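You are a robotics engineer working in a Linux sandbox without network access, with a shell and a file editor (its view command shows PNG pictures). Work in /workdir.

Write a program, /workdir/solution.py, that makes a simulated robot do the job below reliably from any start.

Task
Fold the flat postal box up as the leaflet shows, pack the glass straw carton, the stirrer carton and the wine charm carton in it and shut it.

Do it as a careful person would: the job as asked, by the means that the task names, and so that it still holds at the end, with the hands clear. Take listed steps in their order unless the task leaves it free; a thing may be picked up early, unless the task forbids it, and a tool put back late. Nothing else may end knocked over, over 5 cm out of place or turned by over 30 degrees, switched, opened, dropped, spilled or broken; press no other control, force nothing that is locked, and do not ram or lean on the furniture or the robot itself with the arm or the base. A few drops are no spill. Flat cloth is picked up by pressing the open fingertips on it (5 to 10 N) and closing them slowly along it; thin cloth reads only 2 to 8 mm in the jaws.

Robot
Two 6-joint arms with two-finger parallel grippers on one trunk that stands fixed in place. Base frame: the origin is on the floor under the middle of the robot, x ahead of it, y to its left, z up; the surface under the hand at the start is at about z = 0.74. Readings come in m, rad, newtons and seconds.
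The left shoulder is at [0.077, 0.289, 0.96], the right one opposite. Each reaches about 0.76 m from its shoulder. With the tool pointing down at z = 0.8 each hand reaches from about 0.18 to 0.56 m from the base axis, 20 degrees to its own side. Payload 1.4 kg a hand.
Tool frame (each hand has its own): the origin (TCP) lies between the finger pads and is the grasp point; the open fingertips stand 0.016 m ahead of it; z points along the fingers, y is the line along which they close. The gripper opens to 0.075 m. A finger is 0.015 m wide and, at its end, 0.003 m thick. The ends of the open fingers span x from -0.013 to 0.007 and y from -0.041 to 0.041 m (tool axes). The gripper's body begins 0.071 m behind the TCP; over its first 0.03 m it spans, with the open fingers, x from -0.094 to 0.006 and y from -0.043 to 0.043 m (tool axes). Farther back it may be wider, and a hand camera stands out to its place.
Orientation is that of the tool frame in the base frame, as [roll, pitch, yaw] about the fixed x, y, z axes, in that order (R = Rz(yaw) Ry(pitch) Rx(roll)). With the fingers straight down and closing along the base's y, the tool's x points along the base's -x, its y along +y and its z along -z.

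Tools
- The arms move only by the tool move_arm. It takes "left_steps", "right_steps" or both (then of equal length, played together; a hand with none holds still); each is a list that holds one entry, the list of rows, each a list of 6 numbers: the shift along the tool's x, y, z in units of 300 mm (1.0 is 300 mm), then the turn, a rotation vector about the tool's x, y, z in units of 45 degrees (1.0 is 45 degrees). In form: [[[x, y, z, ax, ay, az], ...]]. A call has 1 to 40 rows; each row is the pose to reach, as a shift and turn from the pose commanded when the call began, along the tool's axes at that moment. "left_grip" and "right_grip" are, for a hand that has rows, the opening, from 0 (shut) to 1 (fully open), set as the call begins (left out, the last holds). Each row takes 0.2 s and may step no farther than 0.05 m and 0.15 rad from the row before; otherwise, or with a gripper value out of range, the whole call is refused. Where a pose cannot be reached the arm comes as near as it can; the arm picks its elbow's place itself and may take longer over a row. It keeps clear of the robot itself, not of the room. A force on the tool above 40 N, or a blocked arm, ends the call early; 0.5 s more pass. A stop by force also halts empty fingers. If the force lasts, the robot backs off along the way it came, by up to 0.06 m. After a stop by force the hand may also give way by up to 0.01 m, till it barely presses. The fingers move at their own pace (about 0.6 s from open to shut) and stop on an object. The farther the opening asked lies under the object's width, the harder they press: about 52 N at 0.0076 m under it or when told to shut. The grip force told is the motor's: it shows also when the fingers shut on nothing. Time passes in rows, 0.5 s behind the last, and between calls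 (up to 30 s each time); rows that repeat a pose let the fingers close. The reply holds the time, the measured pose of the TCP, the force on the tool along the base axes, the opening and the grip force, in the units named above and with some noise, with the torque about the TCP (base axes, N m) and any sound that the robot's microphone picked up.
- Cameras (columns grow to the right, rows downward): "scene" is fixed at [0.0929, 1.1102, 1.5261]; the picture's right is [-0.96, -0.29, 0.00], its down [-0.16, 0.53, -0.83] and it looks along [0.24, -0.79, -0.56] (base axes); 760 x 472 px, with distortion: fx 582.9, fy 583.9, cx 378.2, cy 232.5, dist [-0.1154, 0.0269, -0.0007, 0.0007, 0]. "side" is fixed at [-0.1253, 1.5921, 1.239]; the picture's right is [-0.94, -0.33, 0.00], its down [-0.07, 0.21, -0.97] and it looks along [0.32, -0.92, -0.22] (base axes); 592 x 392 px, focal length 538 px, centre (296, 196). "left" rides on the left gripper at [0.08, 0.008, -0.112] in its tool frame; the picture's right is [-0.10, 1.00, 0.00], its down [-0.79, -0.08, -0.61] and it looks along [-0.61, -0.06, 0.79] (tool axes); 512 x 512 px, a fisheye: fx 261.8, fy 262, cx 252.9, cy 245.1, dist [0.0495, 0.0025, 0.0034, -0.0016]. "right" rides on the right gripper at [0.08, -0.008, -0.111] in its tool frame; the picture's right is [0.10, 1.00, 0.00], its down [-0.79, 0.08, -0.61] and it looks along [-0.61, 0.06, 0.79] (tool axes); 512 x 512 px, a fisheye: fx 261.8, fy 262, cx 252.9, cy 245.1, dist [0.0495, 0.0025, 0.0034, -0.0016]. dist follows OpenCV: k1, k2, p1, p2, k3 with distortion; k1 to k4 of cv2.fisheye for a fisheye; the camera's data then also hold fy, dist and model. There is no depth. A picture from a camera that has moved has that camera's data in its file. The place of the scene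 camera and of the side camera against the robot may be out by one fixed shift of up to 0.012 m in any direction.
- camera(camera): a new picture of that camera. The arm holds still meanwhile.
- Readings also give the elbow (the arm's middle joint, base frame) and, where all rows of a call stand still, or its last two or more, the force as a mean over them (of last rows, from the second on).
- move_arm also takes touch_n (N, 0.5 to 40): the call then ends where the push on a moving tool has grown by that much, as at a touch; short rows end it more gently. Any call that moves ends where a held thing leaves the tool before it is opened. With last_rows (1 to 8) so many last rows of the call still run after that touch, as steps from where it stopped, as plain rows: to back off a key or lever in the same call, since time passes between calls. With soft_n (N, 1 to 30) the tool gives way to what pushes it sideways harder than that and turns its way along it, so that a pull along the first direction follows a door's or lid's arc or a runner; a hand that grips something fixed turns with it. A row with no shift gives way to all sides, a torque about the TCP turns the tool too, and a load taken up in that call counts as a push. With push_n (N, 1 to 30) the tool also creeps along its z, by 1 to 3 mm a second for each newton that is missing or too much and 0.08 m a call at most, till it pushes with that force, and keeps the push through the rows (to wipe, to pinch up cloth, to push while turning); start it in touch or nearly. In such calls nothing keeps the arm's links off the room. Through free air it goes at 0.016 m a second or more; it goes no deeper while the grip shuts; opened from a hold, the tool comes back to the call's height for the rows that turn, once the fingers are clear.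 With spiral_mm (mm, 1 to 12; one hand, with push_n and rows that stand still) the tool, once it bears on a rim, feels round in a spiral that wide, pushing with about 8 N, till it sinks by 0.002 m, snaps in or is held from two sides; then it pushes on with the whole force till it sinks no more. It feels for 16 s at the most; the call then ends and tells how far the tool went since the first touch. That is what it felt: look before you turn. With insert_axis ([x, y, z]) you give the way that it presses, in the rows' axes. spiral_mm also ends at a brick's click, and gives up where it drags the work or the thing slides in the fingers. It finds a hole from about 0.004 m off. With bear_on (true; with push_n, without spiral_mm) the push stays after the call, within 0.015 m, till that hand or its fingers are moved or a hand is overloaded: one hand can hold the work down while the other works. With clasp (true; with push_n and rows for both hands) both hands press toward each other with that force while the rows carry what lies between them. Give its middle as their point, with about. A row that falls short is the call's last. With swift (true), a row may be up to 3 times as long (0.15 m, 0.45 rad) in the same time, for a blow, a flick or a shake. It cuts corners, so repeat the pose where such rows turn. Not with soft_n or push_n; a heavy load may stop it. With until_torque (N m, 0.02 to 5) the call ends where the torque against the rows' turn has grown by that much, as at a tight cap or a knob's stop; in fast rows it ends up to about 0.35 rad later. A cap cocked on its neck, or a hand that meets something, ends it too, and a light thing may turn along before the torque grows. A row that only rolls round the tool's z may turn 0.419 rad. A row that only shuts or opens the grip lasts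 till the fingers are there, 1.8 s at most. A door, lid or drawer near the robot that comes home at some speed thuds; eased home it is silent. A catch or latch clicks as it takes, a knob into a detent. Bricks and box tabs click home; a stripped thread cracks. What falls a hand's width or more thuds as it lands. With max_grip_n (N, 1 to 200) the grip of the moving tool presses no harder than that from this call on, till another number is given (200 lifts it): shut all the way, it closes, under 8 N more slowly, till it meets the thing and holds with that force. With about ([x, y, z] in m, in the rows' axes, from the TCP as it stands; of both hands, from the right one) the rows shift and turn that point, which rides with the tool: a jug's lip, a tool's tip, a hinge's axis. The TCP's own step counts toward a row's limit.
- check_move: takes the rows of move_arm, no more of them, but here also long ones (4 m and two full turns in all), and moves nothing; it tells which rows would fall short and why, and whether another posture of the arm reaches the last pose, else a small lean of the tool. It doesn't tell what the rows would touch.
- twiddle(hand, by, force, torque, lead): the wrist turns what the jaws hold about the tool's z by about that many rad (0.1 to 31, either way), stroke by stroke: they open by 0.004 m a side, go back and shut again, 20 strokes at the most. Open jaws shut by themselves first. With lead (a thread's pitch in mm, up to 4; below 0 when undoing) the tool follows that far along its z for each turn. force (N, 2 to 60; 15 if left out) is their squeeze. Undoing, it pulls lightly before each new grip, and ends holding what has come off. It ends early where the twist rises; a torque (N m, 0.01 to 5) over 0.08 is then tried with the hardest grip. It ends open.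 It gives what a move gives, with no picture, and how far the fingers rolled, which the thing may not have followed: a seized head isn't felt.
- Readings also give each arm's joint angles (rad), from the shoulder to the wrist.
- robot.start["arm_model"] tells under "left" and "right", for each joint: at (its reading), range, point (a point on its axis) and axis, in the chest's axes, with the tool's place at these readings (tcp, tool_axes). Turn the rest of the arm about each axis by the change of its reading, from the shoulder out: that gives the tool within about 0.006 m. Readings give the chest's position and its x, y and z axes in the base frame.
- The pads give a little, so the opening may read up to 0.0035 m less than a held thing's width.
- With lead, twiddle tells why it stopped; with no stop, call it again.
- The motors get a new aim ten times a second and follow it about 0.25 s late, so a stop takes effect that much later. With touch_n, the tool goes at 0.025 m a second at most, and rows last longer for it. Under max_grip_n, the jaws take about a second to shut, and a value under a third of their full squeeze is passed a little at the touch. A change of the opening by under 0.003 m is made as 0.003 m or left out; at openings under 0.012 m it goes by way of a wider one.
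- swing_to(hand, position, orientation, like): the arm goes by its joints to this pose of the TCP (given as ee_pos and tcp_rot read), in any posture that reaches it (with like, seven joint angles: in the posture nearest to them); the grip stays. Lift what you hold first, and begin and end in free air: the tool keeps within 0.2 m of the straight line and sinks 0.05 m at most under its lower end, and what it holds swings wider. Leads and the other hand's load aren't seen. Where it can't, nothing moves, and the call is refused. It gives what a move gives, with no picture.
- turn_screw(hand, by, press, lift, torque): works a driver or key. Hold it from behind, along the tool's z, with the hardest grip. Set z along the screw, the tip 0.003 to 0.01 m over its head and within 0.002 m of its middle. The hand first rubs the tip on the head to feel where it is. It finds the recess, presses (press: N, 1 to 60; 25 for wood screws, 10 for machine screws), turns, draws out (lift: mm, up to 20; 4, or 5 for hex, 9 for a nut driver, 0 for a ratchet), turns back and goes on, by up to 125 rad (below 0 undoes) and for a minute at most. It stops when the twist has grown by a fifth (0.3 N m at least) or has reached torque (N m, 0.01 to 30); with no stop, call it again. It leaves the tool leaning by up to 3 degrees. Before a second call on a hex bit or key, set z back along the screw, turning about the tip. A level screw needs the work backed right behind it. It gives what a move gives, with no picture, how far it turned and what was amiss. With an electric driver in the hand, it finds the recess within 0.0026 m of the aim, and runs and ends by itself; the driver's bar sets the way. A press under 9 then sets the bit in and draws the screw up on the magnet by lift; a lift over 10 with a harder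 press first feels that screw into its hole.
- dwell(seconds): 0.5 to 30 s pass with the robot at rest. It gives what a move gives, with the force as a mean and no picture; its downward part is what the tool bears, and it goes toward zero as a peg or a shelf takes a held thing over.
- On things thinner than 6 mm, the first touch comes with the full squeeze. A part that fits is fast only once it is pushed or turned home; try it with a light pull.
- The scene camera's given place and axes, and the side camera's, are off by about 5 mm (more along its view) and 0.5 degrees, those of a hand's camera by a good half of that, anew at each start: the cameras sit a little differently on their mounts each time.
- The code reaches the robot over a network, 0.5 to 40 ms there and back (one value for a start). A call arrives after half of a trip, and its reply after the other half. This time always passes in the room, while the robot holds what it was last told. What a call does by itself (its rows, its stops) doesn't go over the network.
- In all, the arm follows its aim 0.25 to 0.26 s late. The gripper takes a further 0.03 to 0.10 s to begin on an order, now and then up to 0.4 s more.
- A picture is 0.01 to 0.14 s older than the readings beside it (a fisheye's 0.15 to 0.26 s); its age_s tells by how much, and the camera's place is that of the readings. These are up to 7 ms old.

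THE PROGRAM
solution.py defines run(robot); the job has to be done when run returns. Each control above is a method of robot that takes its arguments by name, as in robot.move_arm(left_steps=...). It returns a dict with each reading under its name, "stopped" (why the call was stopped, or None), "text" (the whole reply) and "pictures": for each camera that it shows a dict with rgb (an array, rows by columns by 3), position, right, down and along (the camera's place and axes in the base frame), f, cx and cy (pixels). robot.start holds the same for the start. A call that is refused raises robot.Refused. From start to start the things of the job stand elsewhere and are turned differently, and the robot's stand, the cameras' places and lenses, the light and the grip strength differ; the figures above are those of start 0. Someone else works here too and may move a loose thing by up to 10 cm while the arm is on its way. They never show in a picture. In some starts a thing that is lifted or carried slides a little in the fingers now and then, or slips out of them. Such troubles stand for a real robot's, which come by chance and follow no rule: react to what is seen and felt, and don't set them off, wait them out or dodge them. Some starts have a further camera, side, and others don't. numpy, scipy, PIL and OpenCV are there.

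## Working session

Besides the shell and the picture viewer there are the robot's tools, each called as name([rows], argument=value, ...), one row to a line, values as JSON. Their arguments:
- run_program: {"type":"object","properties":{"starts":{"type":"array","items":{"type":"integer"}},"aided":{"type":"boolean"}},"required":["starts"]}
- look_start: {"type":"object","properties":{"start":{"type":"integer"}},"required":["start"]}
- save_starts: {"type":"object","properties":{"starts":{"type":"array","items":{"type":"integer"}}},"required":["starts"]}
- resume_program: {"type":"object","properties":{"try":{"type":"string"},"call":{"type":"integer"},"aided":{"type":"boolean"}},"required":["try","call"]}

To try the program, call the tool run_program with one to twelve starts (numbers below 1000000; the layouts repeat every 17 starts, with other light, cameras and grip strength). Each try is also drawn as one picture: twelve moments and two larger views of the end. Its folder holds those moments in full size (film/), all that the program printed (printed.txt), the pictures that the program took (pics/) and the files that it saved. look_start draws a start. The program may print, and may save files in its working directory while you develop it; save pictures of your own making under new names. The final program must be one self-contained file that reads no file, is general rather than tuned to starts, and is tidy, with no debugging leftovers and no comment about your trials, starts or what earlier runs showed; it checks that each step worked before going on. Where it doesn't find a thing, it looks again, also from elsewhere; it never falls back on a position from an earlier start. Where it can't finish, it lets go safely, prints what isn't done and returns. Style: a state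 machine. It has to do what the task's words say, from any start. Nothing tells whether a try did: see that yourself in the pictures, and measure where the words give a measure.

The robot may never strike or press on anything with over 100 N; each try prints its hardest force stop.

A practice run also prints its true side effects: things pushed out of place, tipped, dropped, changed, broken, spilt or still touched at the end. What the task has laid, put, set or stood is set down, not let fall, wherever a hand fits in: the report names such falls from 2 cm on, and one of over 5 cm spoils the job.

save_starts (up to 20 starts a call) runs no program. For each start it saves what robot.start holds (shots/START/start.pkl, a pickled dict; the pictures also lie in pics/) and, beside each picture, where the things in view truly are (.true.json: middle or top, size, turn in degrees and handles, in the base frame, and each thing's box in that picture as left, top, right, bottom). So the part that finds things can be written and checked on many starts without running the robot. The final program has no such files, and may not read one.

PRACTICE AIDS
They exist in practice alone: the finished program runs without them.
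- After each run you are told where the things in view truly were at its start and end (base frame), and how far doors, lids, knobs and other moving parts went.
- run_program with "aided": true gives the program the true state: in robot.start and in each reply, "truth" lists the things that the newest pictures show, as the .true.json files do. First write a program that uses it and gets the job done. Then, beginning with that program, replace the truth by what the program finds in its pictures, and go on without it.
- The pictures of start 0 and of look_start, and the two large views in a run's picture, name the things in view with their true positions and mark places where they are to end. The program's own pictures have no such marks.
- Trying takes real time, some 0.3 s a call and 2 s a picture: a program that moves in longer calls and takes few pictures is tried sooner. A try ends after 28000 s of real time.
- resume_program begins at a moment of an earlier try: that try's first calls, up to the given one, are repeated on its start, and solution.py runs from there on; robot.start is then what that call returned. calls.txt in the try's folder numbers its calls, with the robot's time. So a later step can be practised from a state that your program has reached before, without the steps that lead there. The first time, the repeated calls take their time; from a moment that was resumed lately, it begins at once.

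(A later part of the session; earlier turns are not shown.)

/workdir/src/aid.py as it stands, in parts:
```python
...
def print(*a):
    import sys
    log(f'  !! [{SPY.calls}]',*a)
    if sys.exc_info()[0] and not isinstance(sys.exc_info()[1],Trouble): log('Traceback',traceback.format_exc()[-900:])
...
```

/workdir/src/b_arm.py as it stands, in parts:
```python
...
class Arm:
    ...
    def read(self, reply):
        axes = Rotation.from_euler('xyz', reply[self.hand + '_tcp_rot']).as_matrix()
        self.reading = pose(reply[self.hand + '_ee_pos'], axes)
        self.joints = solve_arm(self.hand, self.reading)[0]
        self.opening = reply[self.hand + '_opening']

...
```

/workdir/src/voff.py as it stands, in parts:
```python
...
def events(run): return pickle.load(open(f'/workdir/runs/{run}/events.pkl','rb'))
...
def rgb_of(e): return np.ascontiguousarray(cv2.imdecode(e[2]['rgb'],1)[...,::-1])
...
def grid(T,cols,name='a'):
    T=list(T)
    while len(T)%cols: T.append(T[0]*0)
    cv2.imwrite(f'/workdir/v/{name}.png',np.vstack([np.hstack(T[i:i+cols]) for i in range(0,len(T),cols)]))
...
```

```bash
cd /workdir/src; cat d3_tracker.py
```

```text
# ======================================================================== tracking the box
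# One state holds the box's place, its angles, the faults of both arms, and a picture's own error of pose.

PLACE, ANGLES, WOBBLE = slice(0, 3), slice(3, 17), slice(53, 59)
FAULTS = {'left': slice(17, 35), 'right': slice(35, 53)}
ANGLE = {name: 3 + number for number, name in enumerate(HINGES)}
CARRIES = np.array([[name in with_children(parent) for parent in ['floor'] * 3 + HINGES] for name in PANELS])
RANGES = {'top': (-4, 132, 2), 'back': (-2, 96, 1), 'lid': (-12, 100, 1), 'flap': (-4, 112, 2),
          **dict.fromkeys(EARS, (-60, 135, 2))}
HAND_WOBBLE, FIXED_WOBBLE = np.repeat([0.0005, 0.002], 3), np.repeat([0.009, 0.009], 3)
DRIFT = np.r_[[0.4] * 3, [1] * 3, [0.4] * 3, np.zeros(9)] * 1e-3
PLACES, ROUGHLY = np.mgrid[0.24:0.66:0.02, -0.2:0.5:0.02, -180:180:10].reshape(3, -1).T, (0.022, 0.022, 6)
FAIR_QUALITY, FAIR_SUPPORT = 0.3, 60

Match = namedtuple('Match', 'view pose belief support amount')


class Belief(namedtuple('Belief', 'state covariance')):
    def loosened(self, index, spread):
        extra = np.zeros(len(self.state))
        extra[index] = np.square(spread)
        return Belief(self.state, self.covariance + np.diag(extra))

    def reset(self, index, value, spread):
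        state, covariance = self.state.copy(), self.covariance.copy()
        state[index], covariance[index], covariance[:, index] = value, 0, 0
        return Belief(state, covariance).loosened(index, spread)


def angles_in(state):
    return dict(zip(HINGES, state[ANGLES]))


def poses_in(state):
    return on_table(state[PLACE]) @ panel_poses(angles_in(state))


def camera_pose(view, state):
    correction = view.arm.camera_correction(state[FAULTS[view.name]]) if view.arm else np.eye(4)
    return correction @ view.given @ nudge(state[WOBBLE])


def bent(name, angle):
    """The angles for a hinge. The narrow top of the front wall cannot be seen apart from the inner wall."""
    top = min(0.7 * angle, 82)
    return {'top': top, 'inner': angle - top} if name == 'top' else {name: angle}


def peaks(offsets, odds, window):
    """For each piece, the offset and height of its best peak within about that window."""
    rows = np.arange(len(odds))
    best = (odds - 0.5 * (offsets / window) ** 2)[:, 1:-1].argmax(1) + 1
    for _ in range(3):
        best = np.clip(best + np.argmax([odds[rows, best + k] - 1e-6 * k * k for k in (-1, 0, 1)], 0) - 1,
                       1, len(offsets) - 2)
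    before, top, after = (odds[rows, best + k] for k in (-1, 0, 1))
    return offsets[best] + np.clip((before - after) / np.minimum(before - 2 * top + after, -1e-6) / 2, -1, 1), top


def support(*matches):
    return sum(match.support for match in matches)


def quality(*matches):
    """The mean log odds of the pieces that were in view, drawn toward 0 where these are few."""
    return support(*matches) / (sum(match.amount for match in matches) + 20)


class Tracker:
    """Fits the model of the box to the edges in pictures, and learns the arms' faults as it does so.

    `doubts` holds the expected angles of the hinges that have to be seen anew, `before` their last known ones,
    `fixed` the hinges that cannot turn any more, and `views` what has been seen since the box was last handled.
    """

    def __init__(self, arms):
        self.arms, self.lost = arms, False
        self.doubts, self.before, self.fixed, self.views = {}, {}, set(), []
        spread = np.r_[np.ones(3), np.full(14, 0.15), FAULT_SPREAD, FAULT_SPREAD, np.ones(6)]
        state = np.r_[PLACES.mean(0), np.zeros(14), USUAL_FAULTS, USUAL_FAULTS, np.zeros(6)]
        self.belief = Belief(state, np.diag(spread ** 2))
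        self.usual_quality = defaultdict(lambda: 2 * FAIR_QUALITY)
        self.random = np.random.default_rng(0)

    # ---- what the hands have done

    def put(self, place):
        self.belief, self.views = self.belief.reset(PLACE, place, [0.006, 0.006, 2]), []

    def assume(self, angles, spread=3):
        for name, angle in angles.items():
            self.belief = self.belief.reset(ANGLE[name], angle, spread)

    def fix(self, angles):
        self.assume(angles, 0.4)
        self.fixed.update(angles)

    def expect(self, angles):
        """The box has been handled, and these hinges should have come to rest at about these angles."""
        known = angles_in(self.belief.state)
        raised = [ANGLE[name] for name in HINGES if abs(known[name]) > 3 and name not in self.fixed]
        self.belief, self.views = self.belief.loosened(PLACE, [0.004, 0.004, 1]).loosened(raised, 1.5), []
        self.before = {**known, **{name: self.before[name] for name in self.doubts}}
        for name, angle in angles.items():
            if name not in self.fixed:
                self.doubts[name] = angle
                self.assume(bent(name, angle))

    # ---- one view

    def twists(self, view, state):
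        """For each part of the state, how it moves the panels that it carries, or the world before the camera."""
        twists = np.zeros((len(state), 6))
        twists[0, :3], twists[1, :3] = X, Y
        for index, (panel, matrix) in enumerate(zip(PANELS.values(), poses_in(state)), 2):
            point, axis = (panel.crease, panel.axis) if panel.parent else (NOTHING, UP)
            turn = np.radians(matrix[:3, :3] @ axis)
            twists[index] = np.r_[cross(apply(matrix, point), turn), turn]
        back = inverse(camera_pose(view, state))
        for index in np.r_[FAULTS.get(view.name, WOBBLE), WOBBLE]:
            change = camera_pose(view, state + np.eye(len(state))[index] * 1e-6) @ back
            twists[index] = -1e6 * change[[0, 1, 2, 2, 0, 1], [3, 3, 3, 1, 2, 0]]
        return twists

    def edges(self, view, state, twists):
        """The edges of all panels whose angle is not in doubt, and how they move with the state."""
        unsure = CARRIES[:, [ANGLE[name] for name in self.doubts]].any(1)
        edges = Edges(view.moved_to(camera_pose(view, state)), poses_in(state)[None], ~unsure[PIECES.panel])
        slopes = edges.levers() @ twists.T
        slopes[:, :ANGLES.stop] *= CARRIES[PIECES.panel[edges.piece]]
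        return edges, slopes

    def climb(self, edges, slopes, reach):
        """Among steps of about 1 along each column of `slopes`, the one that brings the pieces on the most edges."""
        odds, rows = edges.odds(np.arange(-reach, reach + 1)), np.arange(len(slopes))
        mean, root = np.zeros(slopes.shape[1]), np.eye(slopes.shape[1])
        for _ in range(5):
            steps = mean + self.random.standard_normal((500, len(mean))) @ root.T
            blurred = tolerant(odds, max(0.25 * np.median(norm(slopes @ root)), 0.8))
            columns = np.clip(np.rint(steps @ slopes.T).astype(int) + reach, 0, 2 * reach)
            best = steps[np.argsort(0.5 * dot(steps, steps) - 0.5 * blurred[rows, columns] @ edges.weight)[:40]]
            mean, root = best[:12].mean(0), np.linalg.cholesky(0.8 * np.cov(best.T) + 0.08 * root @ root.T)
        return mean

    def match(self, view, belief):
        """The belief that comes of fitting a view, beside what was believed before."""
        state, covariance = belief.reset(WOBBLE, 0, HAND_WOBBLE if view.arm else FIXED_WOBBLE)
        root, twists, step = np.linalg.cholesky(covariance), self.twists(view, state), np.zeros(len(state))
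        for share in (1, 0.35, 0.12):
            edges, slopes = self.edges(view, state + root @ step, twists)
            slopes = (slopes @ root * share) * (edges.weight > 0)[:, None]
            spread = np.percentile(np.r_[norm(slopes), 0], 90)
            if spread < 1.5:
                break
            main = np.linalg.eigh(slopes.T @ slopes)[1][:, -8:]
            step += main @ self.climb(edges, slopes @ main, int(min(3 * spread, 55)) + 2) * share
        offsets = np.arange(-6., 7)
        for window in (2.5, 1.5, 1.2):
            edges, slopes = self.edges(view, state + root @ step, twists)
            slopes, (found, heights) = slopes @ root, peaks(offsets, edges.odds(offsets), window)
            wanted = found + slopes @ step
            for _ in range(4):
                misses = (wanted - slopes @ step) / window
                weights = edges.weight * np.clip(heights / 2, 0, 1) / (1 + misses ** 2) ** 2
                information = np.eye(len(root)) + slopes.T @ (slopes * weights[:, None])
                step = np.linalg.solve(information, slopes.T @ (weights * wanted))
        belief = Belief(state + root @ step, root @ np.linalg.solve(information, root.T))
        edges, _ = self.edges(view, belief.state, twists)
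        score = max(edges.score().sum(), edges.prominence().sum())
        return Match(view, edges.view.pose, belief, score, edges.weight.sum())

    def accept(self, match):
        self.belief, match.view.pose = match.belief, match.pose
        self.views = self.views[-6:] + [match.view]
        self.usual_quality[match.view.name] += 0.2 * (quality(match) - self.usual_quality[match.view.name])
        for hand, arm in self.arms.items():
            arm.faults = self.belief.state[FAULTS[hand]]

    def follow(self, view):
        """Take in a hand's view; returns whether it shows the box about where it was thought to be."""
        belief = self.belief.loosened(FAULTS[view.name], DRIFT)
        match, shifted = self.match(view, belief), self.match(view, belief.loosened(PLACE, ROUGHLY))
        if shifted.support > 1.15 * match.support + 10:
            match, self.views = shifted, []
        if quality(match) < max(FAIR_QUALITY, 0.45 * self.usual_quality[view.name]):
            return False
        self.accept(match)
        return True

    # ---- several views

    def places_of_card(self, views, count):
        """The places at which the box would cover the most of what has the colour of card.

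        Sheen on the wood may pass for card in some views, so each view also names places of its own.
        """
        cells = np.argwhere(BLANK[::30, ::30] >= 0) * 30
        flat = np.c_[cells / 1000 - 0.35, np.zeros(len(cells))]
        card = apply(panel_poses(angles_in(self.belief.state))[BLANK[tuple(cells.T)]], flat[:, None])[:, 0]
        wood = np.mgrid[-0.3:0.4:0.025, -0.25:0.25:0.025, :1].reshape(3, -1).T
        wood = wood[np.abs(cdist(wood[:, :2], card[:, :2]).min(1) - 0.04) < 0.012]
        weights = np.r_[np.full(len(card), 1 / len(card)), np.full(len(wood), -1 / len(wood))]
        ratings = np.zeros((len(views) + 2, len(PLACES)))
        for (row, view), some in product(enumerate(views, 2), np.array_split(np.arange(len(PLACES)), 40)):
            pixels = view.project(apply(on_table(PLACES[some]), np.vstack([card, wood])))
            ratings[row, some] = sample(view.cardness, pixels) @ weights
        ratings[:2] = ratings.sum(0)
        for row in islice(cycle(ratings), count):
            place = PLACES[row.argmax()]
            ratings[:, effort(place, PLACES) < 0.055] = -np.inf
            yield place

    def chain(self, views, belief):
        """Matches of all the views, each of which builds on the better ones."""
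        if not views:
            return []
        match = max((self.match(view, belief) for view in views), key=quality)
        others = [view for view in views if view is not match.view]
        return [match] + self.chain(others, match.belief if quality(match) > FAIR_QUALITY else belief)

    def adopt(self, matches):
        """Accept those of a chain that are good, if they are good enough to tell that this is the box."""
        if not any(quality(*some) > least and support(*some) > FAIR_SUPPORT
                   for some, least in ((matches[:1], 2 * FAIR_QUALITY), (matches, FAIR_QUALITY))):
            return False
        self.views, self.lost = [], False
        for match in matches:
            if quality(match) > FAIR_QUALITY:
                self.accept(match)
            else:
                match.view.pose = camera_pose(match.view, self.belief.reset(WOBBLE, 0, 0).state)
        return True

    def best_chain(self, views, beliefs):
        """The one of the beliefs that the views bear out best, and its chain."""
        return max(((belief, self.chain(views, belief)) for belief in beliefs), key=lambda pair: support(*pair[1]))

    def search(self, views):
        """Look for the box all over the table, then try the poses that look alike; returns whether it was found."""
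        beliefs = [self.belief.reset(PLACE, self.belief.state[PLACE], [0.005, 0.005, 1])]
        beliefs += [self.belief.reset(PLACE, place, ROUGHLY) for place in self.places_of_card(views, 25)]
        if self.doubts:
            hinges, angles = [ANGLE[name] for name in self.doubts], [self.before[name] for name in self.doubts]
            unturned = self.belief.reset(hinges, angles, 3)
            beliefs += [unturned.reset(PLACE, belief.state[PLACE], ROUGHLY) for belief in beliefs[:6]]
        belief, matches = self.best_chain(views, beliefs)
        found = on_table(matches[0].belief.state[PLACE])
        alike = [belief.reset(PLACE, place_of(found @ pose(X * shift, about(UP, turn))), ROUGHLY)
                 for shift, turn in product((0, -0.055, 0.055), range(0, 360, 90))]
        return self.adopt(self.best_chain(views, [belief] + alike)[1])

    def calibrate(self, views):
        """Work out the arms' faults anew, from views all round the box; returns whether they fit."""
        belief = self.belief
        for index in FAULTS.values():
            belief = belief.reset(index, USUAL_FAULTS, FAULT_SPREAD)
        beliefs = [belief.reset(PLACE, belief.state[PLACE] + [0, 0, turn], ROUGHLY) for turn in (0, 180)]
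        return self.adopt(self.best_chain(views, beliefs)[1])

    def scan(self, name):
        """The likeliest angle of a hinge that is in doubt, and the chance that it lies within a few degrees."""
        carried, state = CARRIES[:, ANGLE[name]], self.belief.state
        loose = CARRIES[:, [ANGLE[other] for other in self.doubts if other != name and carried[NUMBER[other]]]].any(1)
        loose = loose[np.where(PIECES.sort == FOLD, PIECES.parent, PIECES.panel)]
        unrolled = name == 'front' and 'top' in self.doubts     # only a wall that is rolled stays upright
        tried = np.arange(*RANGES.get(name, (-4, 70 if unrolled else 135, 2)))
        poses = on_table(state[PLACE]) @ [panel_poses({**angles_in(state), **bent(name, angle)}) for angle in tried]
        odds = np.log(0.01 + np.exp(-0.5 * ((tried - self.doubts[name]) / 5) ** 2))
        moving = carried[PIECES.panel] & ~((PIECES.panel == NUMBER[name]) & (PIECES.sort == FOLD))
        for view in self.views:
            edges = Edges(view, poses, moving)
            scores = 0.6 * edges.score()
            own, others = (np.bincount(edges.state, scores * (loose[edges.piece] == kind), len(tried))
                           for kind in (False, True))
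            odds += np.logaddexp(own + np.logaddexp(others, 0), -3)
        chances = np.exp(odds - odds.max())
        near = np.abs(tried - tried[odds.argmax()]) < 5
        return np.average(tried[near], weights=chances[near]), chances[near].sum() / chances.sum()

    def resolve(self, least_chance):
        """Settle the doubts of which the views make sure enough, from the floor outward."""
        for name in HINGES:
            if name in self.doubts and PANELS[name].parent not in self.doubts:
                angle, chance = self.scan(name)
                if chance >= least_chance:
                    self.assume(bent(name, angle), 2)
                    del self.doubts[name]
```

```bash
cd /workdir/src; cat e2_eyes.py; cat rp.py; cat ld.py
```

```text
# ======================================================================== looking

CAMERAS = ('scene', 'left', 'right')
Viewpoints = namedtuple('Viewpoints', 'ways joints eyes')


class Eyes:
    """Takes the hand cameras to where they see what is in question, and hands their views to the scene."""

    def __init__(self, hands, scene):
        self.hands, self.scene, self.tracker, self.casts = hands, scene, scene.tracker, {}
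        self.lookouts = deque([(0, 0), (0.1, 30), (-0.08, -30)])

    def view(self, camera):
        view = View(camera, self.hands.picture(camera), self.scene.arms, self.casts.get(camera))
        self.casts.setdefault(camera, view.cast)
        return view

    def views(self, *cameras):
        self.hands.wait(0.5)
        return [self.view(camera) for camera in cameras]

    def overviews(self):
        """Views of the whole table by all cameras, from ever other places."""
        for aside, turn in list(self.lookouts):
            for hand, side in SIDE.items():
                way = Way(PARK[hand].point + Y * aside * side, about(UP, turn * side) @ PARK[hand].axes)
                self.hands.travel(hand, way)
            yield self.views(*CAMERAS)

    def viewpoints(self, hand, targets):
        """Ways in which the hand points at one of the targets from free air."""
        leans = [lean(*angles) for angles in product(range(0, 360, 30), (8, 24, 40), range(0, 360, 45))]
        ways = [Way(target - axes[:, 2] * distance, axes)
                for target, axes, distance in product(targets, leans, (0.1, 0.17))]
        tools = np.array([way.tool for way in ways])
        joints, margins = solve_arm(hand, tools)
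        numbers = np.flatnonzero(margins > 0.15)
        balls = arm_balls(hand, joints[numbers], WIDE)
        gaps = np.minimum(panel_gaps(balls, self.scene.panels).min(1), self.scene.room.gaps(balls))
        gaps = np.minimum((gaps - RADII).min(1), apart(balls, self.hands[OTHER[hand]].balls) - 0.02)
        numbers = numbers[gaps > 0.03]
        return Viewpoints([ways[number] for number in numbers], joints[numbers], apply(tools[numbers], LENS))

    def middle(self, name):
        return apply(self.scene.panels[NUMBER[name]], [*PANELS[name].outline.mean(0), 0])

    # ---- the first look round

    def survey(self):
        """Find the blank, learn the arms' faults from views all round it, and map what else is on the table."""
        views = self.find_box()
        self.scene.furnish(views)
        for hand in SIDE:
            views += self.tour(hand)
        if not self.tracker.calibrate(views):
            self.lookouts.rotate()
            raise Trouble('the views of the blank do not agree')
        for carton in self.scene.cartons:
            self.scene.find(carton, views)
        self.scene.furnish(views)

    def tour(self, hand):
        """Views of the blank in five postures that differ as much as they can."""
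        ways, joints, _ = self.viewpoints(hand, [self.middle(name) for name in ('front', 'floor', 'lid')])
        chosen, views = [], []
        for _ in range(min(len(ways), 5)):
            postures = np.vstack([self.hands[hand].joints, joints[chosen]])
            chosen.append(cdist(joints, postures, w=[2, 2, 2, 1, 1, 0.4]).min(1).argmax())
        for number in sorted(chosen, key=lambda number: joints[number, -1]):
            self.hands.travel(hand, ways[number], WIDE)
            views += self.views(hand)
        self.hands.park(hand)
        return views

    # ---- the box

    def find_box(self):
        for views in self.overviews():
            if self.tracker.search(views):
                return views
        raise Trouble('the box is not to be seen')

    def look(self, hand):
        """Look at the box from where the hand stands, and search for it if it is not where it was."""
        views = self.views(hand)
        if not (self.tracker.follow(views[0]) or self.tracker.search(views + self.views('scene', OTHER[hand]))):
            self.tracker.lost = True
            raise Trouble('the box is not where it was')
        return views[0]

    def confirm(self, hand):
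        """Look from where the hand stands, to be sure that the box is still where the plan has it."""
        before = place_of(self.scene.box)
        view = self.look(hand)
        if effort(before, place_of(self.scene.box)) > 0.02:
            raise Trouble('the box has been moved')
        return view

    def in_sight(self, points, eyes, arm):
        """For each of the eyes, which of the points it would see past the box's panels and an arm."""
        distances, rays = norm(points - eyes[:, None]), unit(points - eyes[:, None])
        seen = cast(eyes[:, None, None], rays, self.scene.panels[None])[0] > distances - 0.004
        balls = arm.balls[0, BULK] - eyes[:, None]
        nearest = np.clip(rays @ balls.swapaxes(1, 2), 0, distances[..., None])
        return seen & (dot(balls, balls)[:, None] - nearest ** 2 > (RADII[BULK] + 0.012) ** 2).all(-1)

    def telling(self, name, eyes, arm):
        """How well each of the eyes would see a panel turn: from 0 to 1."""
        panels, chosen = self.scene.panels, np.isin(PIECES.panel, [NUMBER[part] for part in with_children(name)])
        chosen = np.flatnonzero(chosen)[::1 + chosen.sum() // 40]
        own, (crease, _, _, axis) = panels[PIECES.panel[chosen]], hinge(name, self.scene.angles)
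        points, ends = (apply(own, (PIECES.middle + PIECES.half * k)[chosen, None])[:, 0] for k in (0, 1))
        motions = cross(self.scene.box[:3, :3] @ axis, points - apply(self.scene.box, crease))
        rays = points - eyes[:, None]
        levers = dot(unit(cross(rays, ends - points)), motions) / norm(rays)
        told = np.minimum(levers ** 2 / 0.04, 1) * self.in_sight(points, eyes, arm)
        return np.sqrt(np.minimum(told.sum(1) / 14, 1))

    def approach(self, target, worth):
        """Bring a hand to where its view is worth the most, without a long way and from a new side; returns it."""
        options = []
        for hand in SIDE:
            ways, joints, eyes = self.viewpoints(hand, [target])
            if ways:
                scores = 4 * worth(eyes, self.hands[OTHER[hand]]) - 0.3 * norm(joints - self.hands[hand].joints)
                scores += 10 * cdist(eyes, [NOTHING] + [view.eye for view in self.tracker.views]).min(1).clip(0, 0.15)
                options.append((scores.max(), hand, ways[scores.argmax()]))
        if not options:
            raise Trouble('no hand gets a view of the box')
        _, hand, way = max(options, key=lambda option: option[0])
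        self.hands.travel(hand, way, WIDE)
        return hand

    def inspect(self):
        """See where the box lies, and how the panels stand that are in doubt."""
        def worth(eyes, arm):
            return np.mean([self.telling(name, eyes, arm) for name in names], 0)

        for count in range(5):
            names = list(self.tracker.doubts) or ['floor']
            self.look(self.approach(np.mean([self.middle(name) for name in names], 0), worth))
            if count:
                self.tracker.resolve(0.9 if count < 3 else 0)
            if not self.tracker.doubts:
                break

    # ---- the cartons

    def approach_slots(self, cartons, height=0):
        """Bring a hand to where the places of these cartons in the box show well, that much higher than it needs."""
        def worth(eyes, arm):
            return 2 * self.in_sight(points, eyes, arm).mean(1)

        points = np.vstack([carton.top(self.scene.box @ pose([*carton.slot, CARD])) for carton in cartons])[::5]
        return self.approach(self.middle('floor') + UP * height, worth)

    def sees_into_box(self):
        """Whether the cartons show in the box from above: two at least, since print on the lid may pass for one."""
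        def shows(carton):
            return any(sighting.merit > 0.1 and norm((sighting.pose - self.scene.box)[:2, 3]) < 0.11
                       for sighting in carton.sightings(view, self.scene.panels))

        view, = self.views(self.approach_slots(self.scene.cartons, RIM))
        return sum(map(shows, self.scene.cartons)) >= 2

    def find_carton(self, carton):
        seen = []
        for views in self.overviews():
            seen += views + [self.look(self.approach_slots(self.scene.cartons))]
            if self.scene.find(carton, seen[-4:]):
                return
        if not self.scene.find(carton, seen, 0.1):
            raise Trouble(f'the {carton.name} is not to be seen')

    def confirm_carton(self, hand, carton, strict):
        """Look from over a carton, to be sure that it still lies where the plan has it.

        Unless this is strict, what the views of the whole table showed will do where this one shows nothing.
        """
        before, size, views = carton.pose, carton.size, self.views(hand)
        seen = self.scene.find(carton, views, 0.45) or carton.shows_at(before, views[0], self.scene.panels)
        if strict and not seen:
            carton.pose = None
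            raise Trouble(f'the {carton.name} is not where it was')
        if effort(place_of(before), place_of(carton.pose)) > 0.04 or size[1] != carton.size[1]:
            raise Trouble(f'the {carton.name} has been moved')

    def check_packed(self):
        """See that the packed cartons lie in their berths; those that do not have to be found anew."""
        unseen = [carton for carton in self.scene.cartons if carton.berth is not None]
        self.tracker.expect({})
        for _ in range(3):
            view, box = self.look(self.approach_slots(unseen)), self.scene.box
            unseen = [carton for carton in unseen if not carton.shows_at(box @ carton.berth, view, self.scene.panels)]
            if not unseen:
                break
        for carton in unseen:
            carton.pose = carton.berth = None
# offline replay of the tracker from events: replay(run, on) calls on(kind,args,scene,info) after each call
exec(open('/workdir/src/voff.py').read())
def replay(run,on=None,first=0,last=1e9,before=None):
    EV=events(run); sc=Scene(pickle.load(open('/workdir/shots/0/start.pkl','rb'))); V={}; S=[e for e in EV if e[0]=='see']; cur=None
    if first:
        SN=pickle.load(open(f'/workdir/runs/{run}/snaps.pkl','rb')); first=max(c for c in SN if c<=first); t=SN[first]['scene'][2]['tracker'][2]
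        sc.tracker.belief=Belief(*t['belief']); sc.tracker.usual_quality.update(t['usual'])
        for h in SIDE: sc.arms[h].faults=sc.tracker.belief.state[FAULTS[h]]
    @lru_cache(3)
    def cast_of(n): return view_of([e for e in S if e[1]==n][0]).cast
    def arg(a):
        if type(a) is tuple and a[:2]==('@','View'):
            if a[2] not in V:
                e=S[a[2]]; A={h:arm_of(e,h) for h in SIDE}
                for h in SIDE: A[h].faults=sc.arms[h].faults
                V[a[2]]=View(e[1],{**e[2],'rgb':rgb_of(e)},A,cast_of(e[1])); V[a[2]].id=a[2]; V[a[2]].e=e
                for k in list(V)[:-14]: del V[k]
            return V[a[2]]
        return [arg(x) for x in a] if type(a) is list else a
    for e in EV:
        if e[0]=='see': cur=e
        if cur and cur[3]['call']>last: break
        if e[0]!='call' or first and (not cur or cur[3]['call']<=first): continue
        a=arg(e[2])
        if e[1]=='find': a[0]=sc.cartons[a[0]]
        if e[1]=='see_grip': continue
        if before: before(e[1],a,sc,cur)
        r=getattr(sc.tracker if hasattr(sc.tracker,e[1]) else sc,e[1])(*a)
        if on: on(e[1],a,sc,cur,r)
    return sc
# offline: load the whole dev solution and revive a snapshot
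import pickle,sys,time,os,glob
os.chdir('/tmp')
for _f in 'a_geometry b_arm c_box d1_camera d2_edges d3_tracker d_room d4_scene e_motion f_planner g_steps e2_eyes h_job truth'.split(): exec(open(f'/workdir/src/{_f}.py').read())
np.set_printoptions(precision=3,suppress=True,linewidth=200)
_t=open('/workdir/src/aid.py').read(); exec(_t[_t.index('def revive'):_t.index('def spy_on')])
class Dummy:
    def __init__(s,run): s.start=pickle.load(open('/workdir/shots/0/start.pkl','rb'))
def snaps(run): return pickle.load(open(f'/workdir/runs/{run}/snaps.pkl','rb'))
def job_at(run,call):
    job=Job(Dummy(run)); k=snaps(run)[call]
    old=vars(revive(k['scene'])); job.scene.arms.update(old.pop('arms')); t=old.pop('tracker'); vars(job.scene).update(old)
    job.tracker.belief=Belief(*t['belief']); job.tracker.usual_quality.update(t['usual']); job.snap=k
    return job
def room_picture(scene,T=None,k=5):
    h=scene.room.heights; im=cv2.applyColorMap(np.uint8(np.clip(h/0.2,0,1)**0.5*255),cv2.COLORMAP_VIRIDIS)
    im=cv2.resize(im[::-1,::-1],None,fx=k,fy=k,interpolation=cv2.INTER_NEAREST)
    px=lambda p:tuple(np.int32([(170-(p[1]+0.8)/CELL)*k,(110-(p[0]+0.1)/CELL)*k]))
    for p,M in zip(PANELS.values(),scene.panels):
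        Q=apply(M,np.c_[p.outline,np.zeros(len(p.outline))]); cv2.polylines(im,[np.array([px(q) for q in Q])],True,(255,255,255))
    cv2.line(im,px([np.polyval(scene.room.edge,-0.7),-0.7]),px([np.polyval(scene.room.edge,0.8),0.8]),(0,0,255))
    for n,t in (T or {}).items():
        if 'size' in t and 'yaw' in t and 'postal' not in n:
            c=np.array([[-1,-1,0],[1,-1,0],[1,1,0],[-1,1,0]])*np.array(t['size'])/2@about(UP,t['yaw']).T+t['centre']
            cv2.polylines(im,[np.array([px(q) for q in c])],True,(0,128,255))
    return im
def grid(T,cols,name='a'):
    T=list(T)
    while len(T)%cols: T.append(T[0]*0)
    cv2.imwrite(f'/workdir/v/{name}.png',np.vstack([np.hstack(T[i:i+cols]) for i in range(0,len(T),cols)]))
```

```bash
cd /workdir/src; cat voff.py; cat > v58.py <<'E'
exec(open('/workdir/src/voff.py').read())
EV=events('131_start413'); S=[e for e in EV if e[0]=='see']
T=[]
for e in S[:6]:
    print(e[1],e[3]['call']); T.append(cv2.resize(np.ascontiguousarray(rgb_of(e)[...,::-1]),(512,512)))
grid(T,3)
print([ (e[1],e[2]) for e in EV if e[0]=='call'][:14])
E
python3 v58.py
```

```text
import pickle,sys,time,glob
for _f in 'a_geometry b_arm c_box d_room d1_camera d2_edges d3_tracker d4_scene truth'.split(): exec(open(f'/workdir/src/{_f}.py').read())
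exec(open('/workdir/dev/calfix.py').read())
np.set_printoptions(precision=3,suppress=True,linewidth=200)
def events(run): return pickle.load(open(f'/workdir/runs/{run}/events.pkl','rb'))
def sees(run): return [e for e in events(run) if e[0]=='see']
def rgb_of(e): return np.ascontiguousarray(cv2.imdecode(e[2]['rgb'],1)[...,::-1])
def arm_of(e,h):
    a=object.__new__(Arm); vars(a).update(e[3]['arms'][h]); return a
def true_cam(e):
    c=Camera(e[2]); a=arm_of(e,e[1]); c.pose=a.tool@nudge(a.faults[12:])@inverse(a.reading)@c.pose; return c
def truth_of(e):
    T=e[3]['seen']; return on_table(true_place(T)),{**{n:0 for n in HINGES},**true_angles(T)}
def grid(T,cols,name='a'):
    T=list(T)
    while len(T)%cols: T.append(T[0]*0)
    cv2.imwrite(f'/workdir/v/{name}.png',np.vstack([np.hstack(T[i:i+cols]) for i in range(0,len(T),cols)]))
def wire(im,cam,box,angles,k=2,col=(255,255,0),zs=(CARD/2,)):
    for p,M in zip(PANELS.values(),box@panel_poses(angles)):
        for a,b in zip(p.outline,np.roll(p.outline,-1,0)):
            L=np.linspace(a,b,int(norm(b-a)/0.006)+2)
            for z in zs:
                for u in cam.project(apply(M,np.c_[L,np.full(len(L),z)])): cv2.circle(im,tuple(np.int32((u*k+(k-1)/2)*16)),12,col,-1,cv2.LINE_AA,4)
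    return im
def big(e,k=2): return cv2.resize(cv2.imdecode(e[2]['rgb'],1),None,fx=k,fy=k,interpolation=cv2.INTER_CUBIC)
def view_of(e): return View(e[1],{**e[2],'rgb':rgb_of(e)},{h:arm_of(e,h) for h in SIDE})
def tinted(v):
    im=np.uint8(np.clip(np.exp(v.shade)[...,None].repeat(3,2)-4,0,255))[...,::-1].copy(); im[~v.open]=im[~v.open]//2+np.uint8([0,0,110]); m=v.open&~v.brown; im[m]=im[m]//2+np.uint8([120,0,0]); return im

def shot(n):
    st=pickle.load(open(f'/workdir/shots/{n}/start.pkl','rb')); T={}
    import json
    for f in glob.glob(f'/workdir/shots/{n}/pics/*.true.json'):
        j=json.load(open(f)); T.update({t['name']:t for t in (j if isinstance(j,list) else j['things'])})
    return st,T
def drawn(v,edges,odds,k=2):
    im=cv2.resize(np.uint8(np.clip(np.exp(v.shade)[...,None].repeat(3,2)-4,0,255))[...,::-1],None,fx=k,fy=k,interpolation=cv2.INTER_CUBIC)
    for p,o in zip(edges.pixel,odds):
        if o: cv2.circle(im,tuple(np.int32((p*k+(k-1)/2)*16)),26,(0,255,0) if o>0.7 else (0,255,255) if o>-0.3 else (0,0,255),-1,cv2.LINE_AA,4)
    return im
left 557
scene 559
right 560
left 563
left 566
left 569
[('put', [array([ 0.414,  0.174, 80.682])]), ('assume', [{'front': 50, 'top': 50, 'inner': 22}]), ('expect', [{'front': np.float64(50.0), 'top': np.float64(72.0)}]), ('follow', [('@', 'View', 0)]), ('search', [[('@', 'View', 0), ('@', 'View', 1), ('@', 'View', 2)]]), ('follow', [('@', 'View', 3)]), ('resolve', [0.9]), ('follow', [('@', 'View', 4)]), ('resolve', [0.9]), ('follow', [('@', 'View', 5)]), ('resolve', [0]), ('follow', [('@', 'View', 6)]), ('follow', [('@', 'View', 7)]), ('search', [[('@', 'View', 7), ('@', 'View', 8), ('@', 'View', 9)]])]
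```

View /workdir/v/a.png

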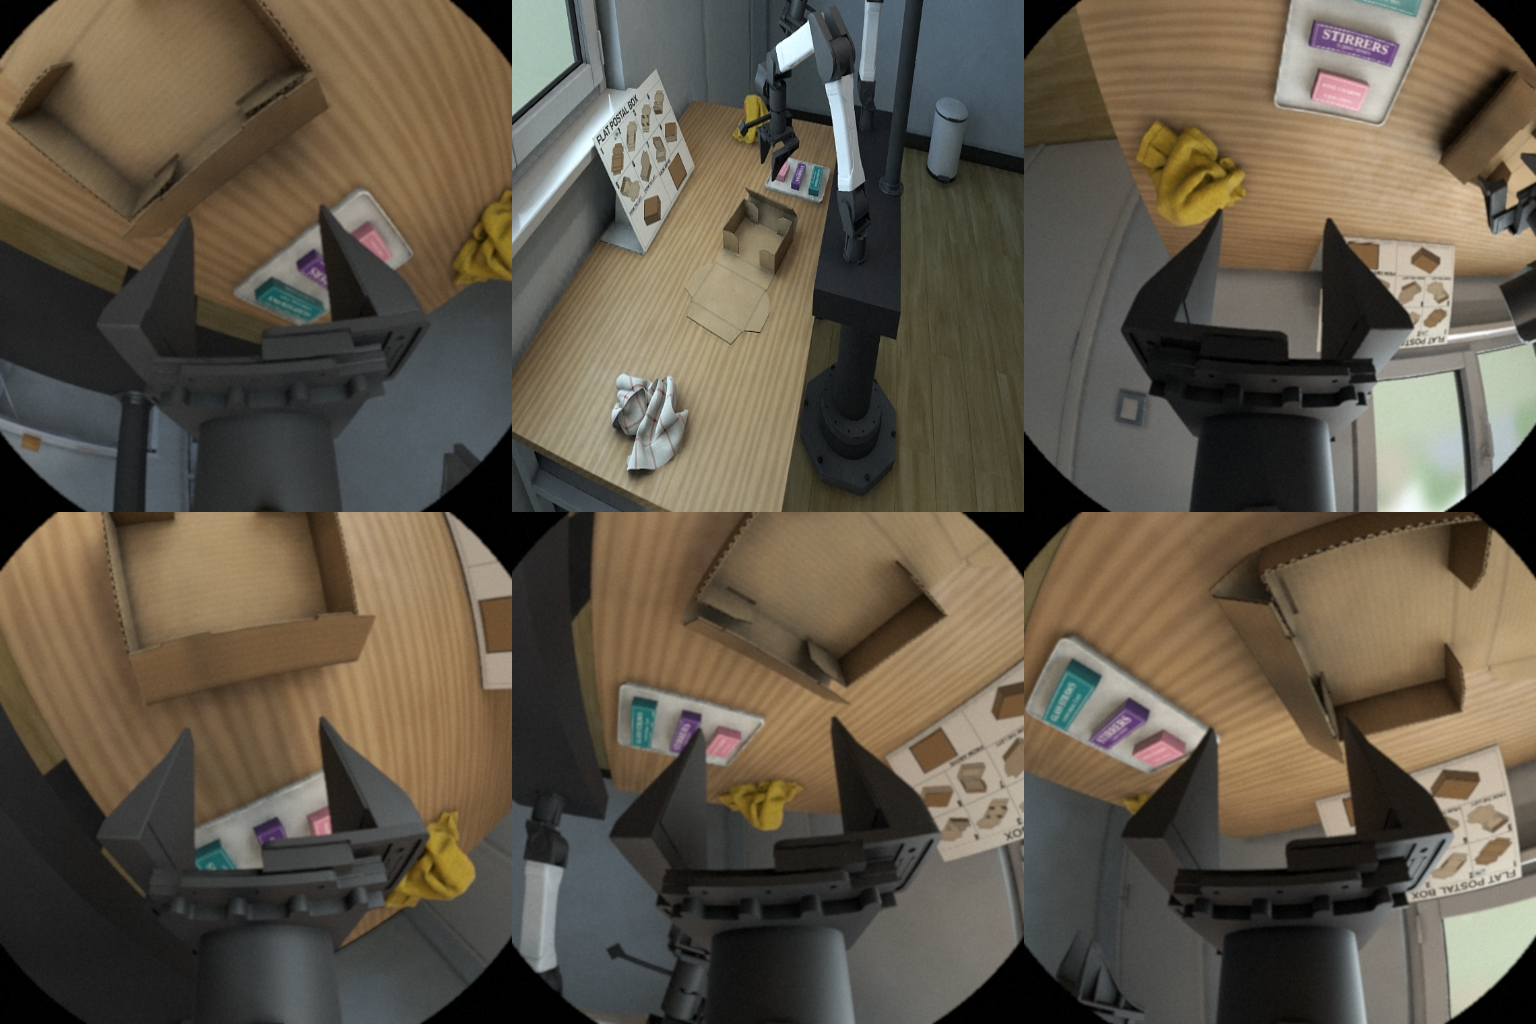

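```bash
cd /workdir/src; cat d2_edges.py | sed -n 60,156p; cp d3_tracker.py /tmp/d3_old.py; grep -n "scan(" *.py | head
```

```text
                     [1.67, 0.0, 0.0, 0.29, 0.0, 0.0, -2.09],
                     [0.0, 1.63, 0.79, 0.0, 0.0, -0.64, -1.45]])


def shade_of(normals):
    return np.log(0.37 + 0.63 * np.maximum(normals @ DAYLIGHT, 0))


def tolerant(odds, sigma=0):
    """Log odds that allow for a piece being hidden by something unforeseen, or lying some pixels aside."""
    ratios = np.exp(np.minimum(odds, 3.5))
    return np.log(0.15 + 0.85 * (ndimage.gaussian_filter1d(ratios, sigma) if sigma else ratios))


class Edges:
    """The pieces that a view would show of the box in some states (states, panels, 4, 4), and how they would look."""

    def __init__(self, view, poses, chosen=slice(None)):
        panel, parent, sort, middle, half = (column[chosen] for column in PIECES)
        own = poses[:, panel]
        middle, half = apply(own, middle[:, None])[..., 0, :], (own[..., :3, :3] @ half[..., None])[..., 0]
        normal, other = own[..., :3, 2], poses[:, parent][..., :3, 2]
        outward, back, distance = unit(cross(normal, half)), unit(view.eye - middle), norm(view.eye - middle)
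        across = unit(cross(back, half))
        across *= np.sign(dot(across, outward))[..., None]

        def beside(offset):
            """The normal of the face that is seen there, its distance from the piece's panel, and if it is wood."""
            rays = unit(middle + across * offset - view.eye)
            reach, met = cast(view.eye, rays, poses)
            normals, wood = np.take_along_axis(poses[..., :3, 2], met[..., None], 1), reach > 9
            normals = np.where(wood[..., None], UP, normals * -np.sign(dot(normals, rays))[..., None])
            return normals, np.abs(dot(view.eye + rays * np.minimum(reach, 9)[..., None] - middle, normal)), wood

        (near, near_gap, near_wood), (far, far_gap, far_wood) = beside(-0.0028), beside(0.0028)
        flush = (dot(near, far) > 0.985) & (np.maximum(near_gap, far_gap) < 0.002)
        contrast, wood = shade_of(far) - shade_of(near), far_wood * 1 - near_wood
        band = (sort == CUT) & (dot(outward, back) > 0.1) & ~flush
        face_on = band & (dot(outward, back) > 0.5)
        look = np.select([face_on, np.abs(contrast) > 0.3, (sort == FOLD) & (wood == 0), flush, band],
                         [RIM_BAND, CONTRAST, CREASE, SLIT, RIM_BAND], PLAIN)
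        width = np.select([look == CREASE, band, sort == SLOT], [0.005, CARD * dot(outward, back), 0.004], 0.0015)

        # The line that shows lies on one of the card's faces; a cut face is dark, and joins the darker side.
        hollow = np.where(np.minimum(dot(normal, back), dot(other, back)) > 0, 1, -1)
        corner = (normal + other) * (hollow / np.maximum(1 + dot(normal, other), 0.8))[..., None]
        face = np.sign(dot(normal, back)) * np.where(band, -np.sign(contrast) * (look == CONTRAST), 1)
        point = middle + np.where((sort == FOLD)[:, None], corner, normal * face[..., None]) * CARD / 2

        seen = (cast(view.eye, unit(point - view.eye), poses)[0] > norm(point - view.eye) - 0.002)
        seen &= flush | (sort != SLOT)
        self.view, (self.state, number) = view, np.nonzero(seen)
        self.piece, self.point, self.look = np.arange(len(PIECES.panel))[chosen][number], point[seen], look[seen]
        self.contrast, self.wood = np.clip(contrast[seen] / 0.4, -1, 1), wood[seen]
        self.pixel = view.project(self.point)
        self.along = view.project(self.point + half[seen]) - self.pixel
        sideways = view.project(self.point + across[seen] * 0.001) - self.pixel
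        self.normal = unit(self.along[:, ::-1] * [1, -1] + 1e-9)
        self.normal *= np.sign(dot(self.normal, sideways))[:, None]
        self.weight = np.minimum(norm(self.along) / 4.5, 1) * (view.slopes_at(self.pixel)[:, -1] > 0.99)
        self.sigma = (width * view.focus[0] / distance)[seen] * 0.45

    def cues(self, offsets):
        """The cues (pieces, offsets, cues) with the pieces shifted sideways by some pixels, and where they hold."""
        pixels = self.pixel[:, None] + self.normal[:, None] * offsets[:, None]
        values = self.view.slopes_at(pixels + np.multiply.outer([-0.8, -0.4, 0, 0.4, 0.8], self.along[:, None]))
        x, y = np.float32(self.normal.T[..., None])
        ripple = np.abs(values[..., 0] * y - values[..., 1] * x).mean(0)
        values = values.mean(0)
        shade, red, depth = (values[..., k] * x + values[..., k + 1] * y for k in (0, 2, 4))
        shares = [np.interp(self.sigma, SCALES, row)[:, None] for row in np.eye(3)]
        dark = sum(share * (values[..., k] * x * x + 2 * values[..., k + 1] * x * y + values[..., k + 2] * y * y)
                   for k, share in zip((6, 9, 12), shares))
        contrast, wood = self.contrast[:, None], self.wood[:, None] * (1 - np.abs(self.contrast[:, None]))
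        dark /= np.where(self.look == CREASE, 0.008, 0.03)[:, None]
        cues = [np.arcsinh(shade / 0.03) * contrast, np.arcsinh(np.abs(shade) / 0.015), np.arcsinh(red / 0.006) * wood,
                np.arcsinh(depth / 0.025) * -contrast, np.arcsinh(dark), np.arcsinh(ripple / 0.015), 1 + 0 * shade]
        return np.stack(cues, -1), values[..., 15] > 0.99

    def odds(self, offsets):
        """The log odds (pieces, offsets) that a piece lies so many pixels aside; 0 where the picture does not tell."""
        cues, valid = self.cues(offsets)
        return (cues @ EVIDENCE[self.look][..., None])[..., 0] * valid

    def score(self):
        """The log odds that each piece lies where it is expected, give or take a pixel."""
        return tolerant(self.odds(np.array([-1, 0, 1])).max(1) - 0.3) * self.weight

    def prominence(self):
        """A score by how each piece stands out from the places beside it, which holds where all edges are faint."""
        odds = ndimage.maximum_filter1d(self.odds(np.arange(-10, 11)), 3)
        return 5 * ((odds[:, 10:11] > odds[:, np.r_[1:7, 14:20]]).mean(1) - 0.71) * self.weight

    def levers(self):
        """How many pixels each piece moves sideways for a twist (shift, turn about the base's origin)."""
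        slopes = dot(self.view.project(self.point + np.eye(3)[:, None] * 1e-4) - self.pixel, self.normal).T / 1e-4
        return np.hstack([slopes, cross(self.point, slopes)])
d3_tracker.py:262:    def scan(self, name):
d3_tracker.py:286:                angle, chance = self.scan(name)
v11.py:30:            b,c=tk.scan(n); tr=A[n]+(A['inner'] if n=='top' else 0); out+=f' {n}:{b:.0f}/{tr:.0f}'+(f'({c:.2f})' if c<0.97 else '')+'!!'*int(abs(b-tr)>5)
v22.py:6:        true=truth_of(cur)[1][name]; st=t.belief.state; tried=np.arange(true-16,true+20,2); print(cur[3]['call'],true,t.scan(name)); T.clear()
v24.py:21:                    a,ch=t.scan(name); tr=c['true'][name]+c['true']['inner']*(name=='top'); R[n].append((a-tr,ch,name,tr,c['run'][-7:],c['call'])); t.assume(bent(name,a),2); del t.doubts[name]
v34.py:7:def scan(t,n): r=_s(t,n); print('      scan',n,np.round(r,2)); return r
v55.py:13:        t0=time.time(); print('  ',e[3]['call'],ok,'scan',np.round(tr.scan('front'),2),'%.2fs'%(time.time()-t0),end=' ')
v56.py:13:        print('  ',e[3]['call'],ok,len(tr.views),tr.belief.state[PLACE],{n:round(a) for n,a in angles_in(tr.belief.state).items() if n in SIDES+EARS},'scan',np.round(tr.scan('front'),2))
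```

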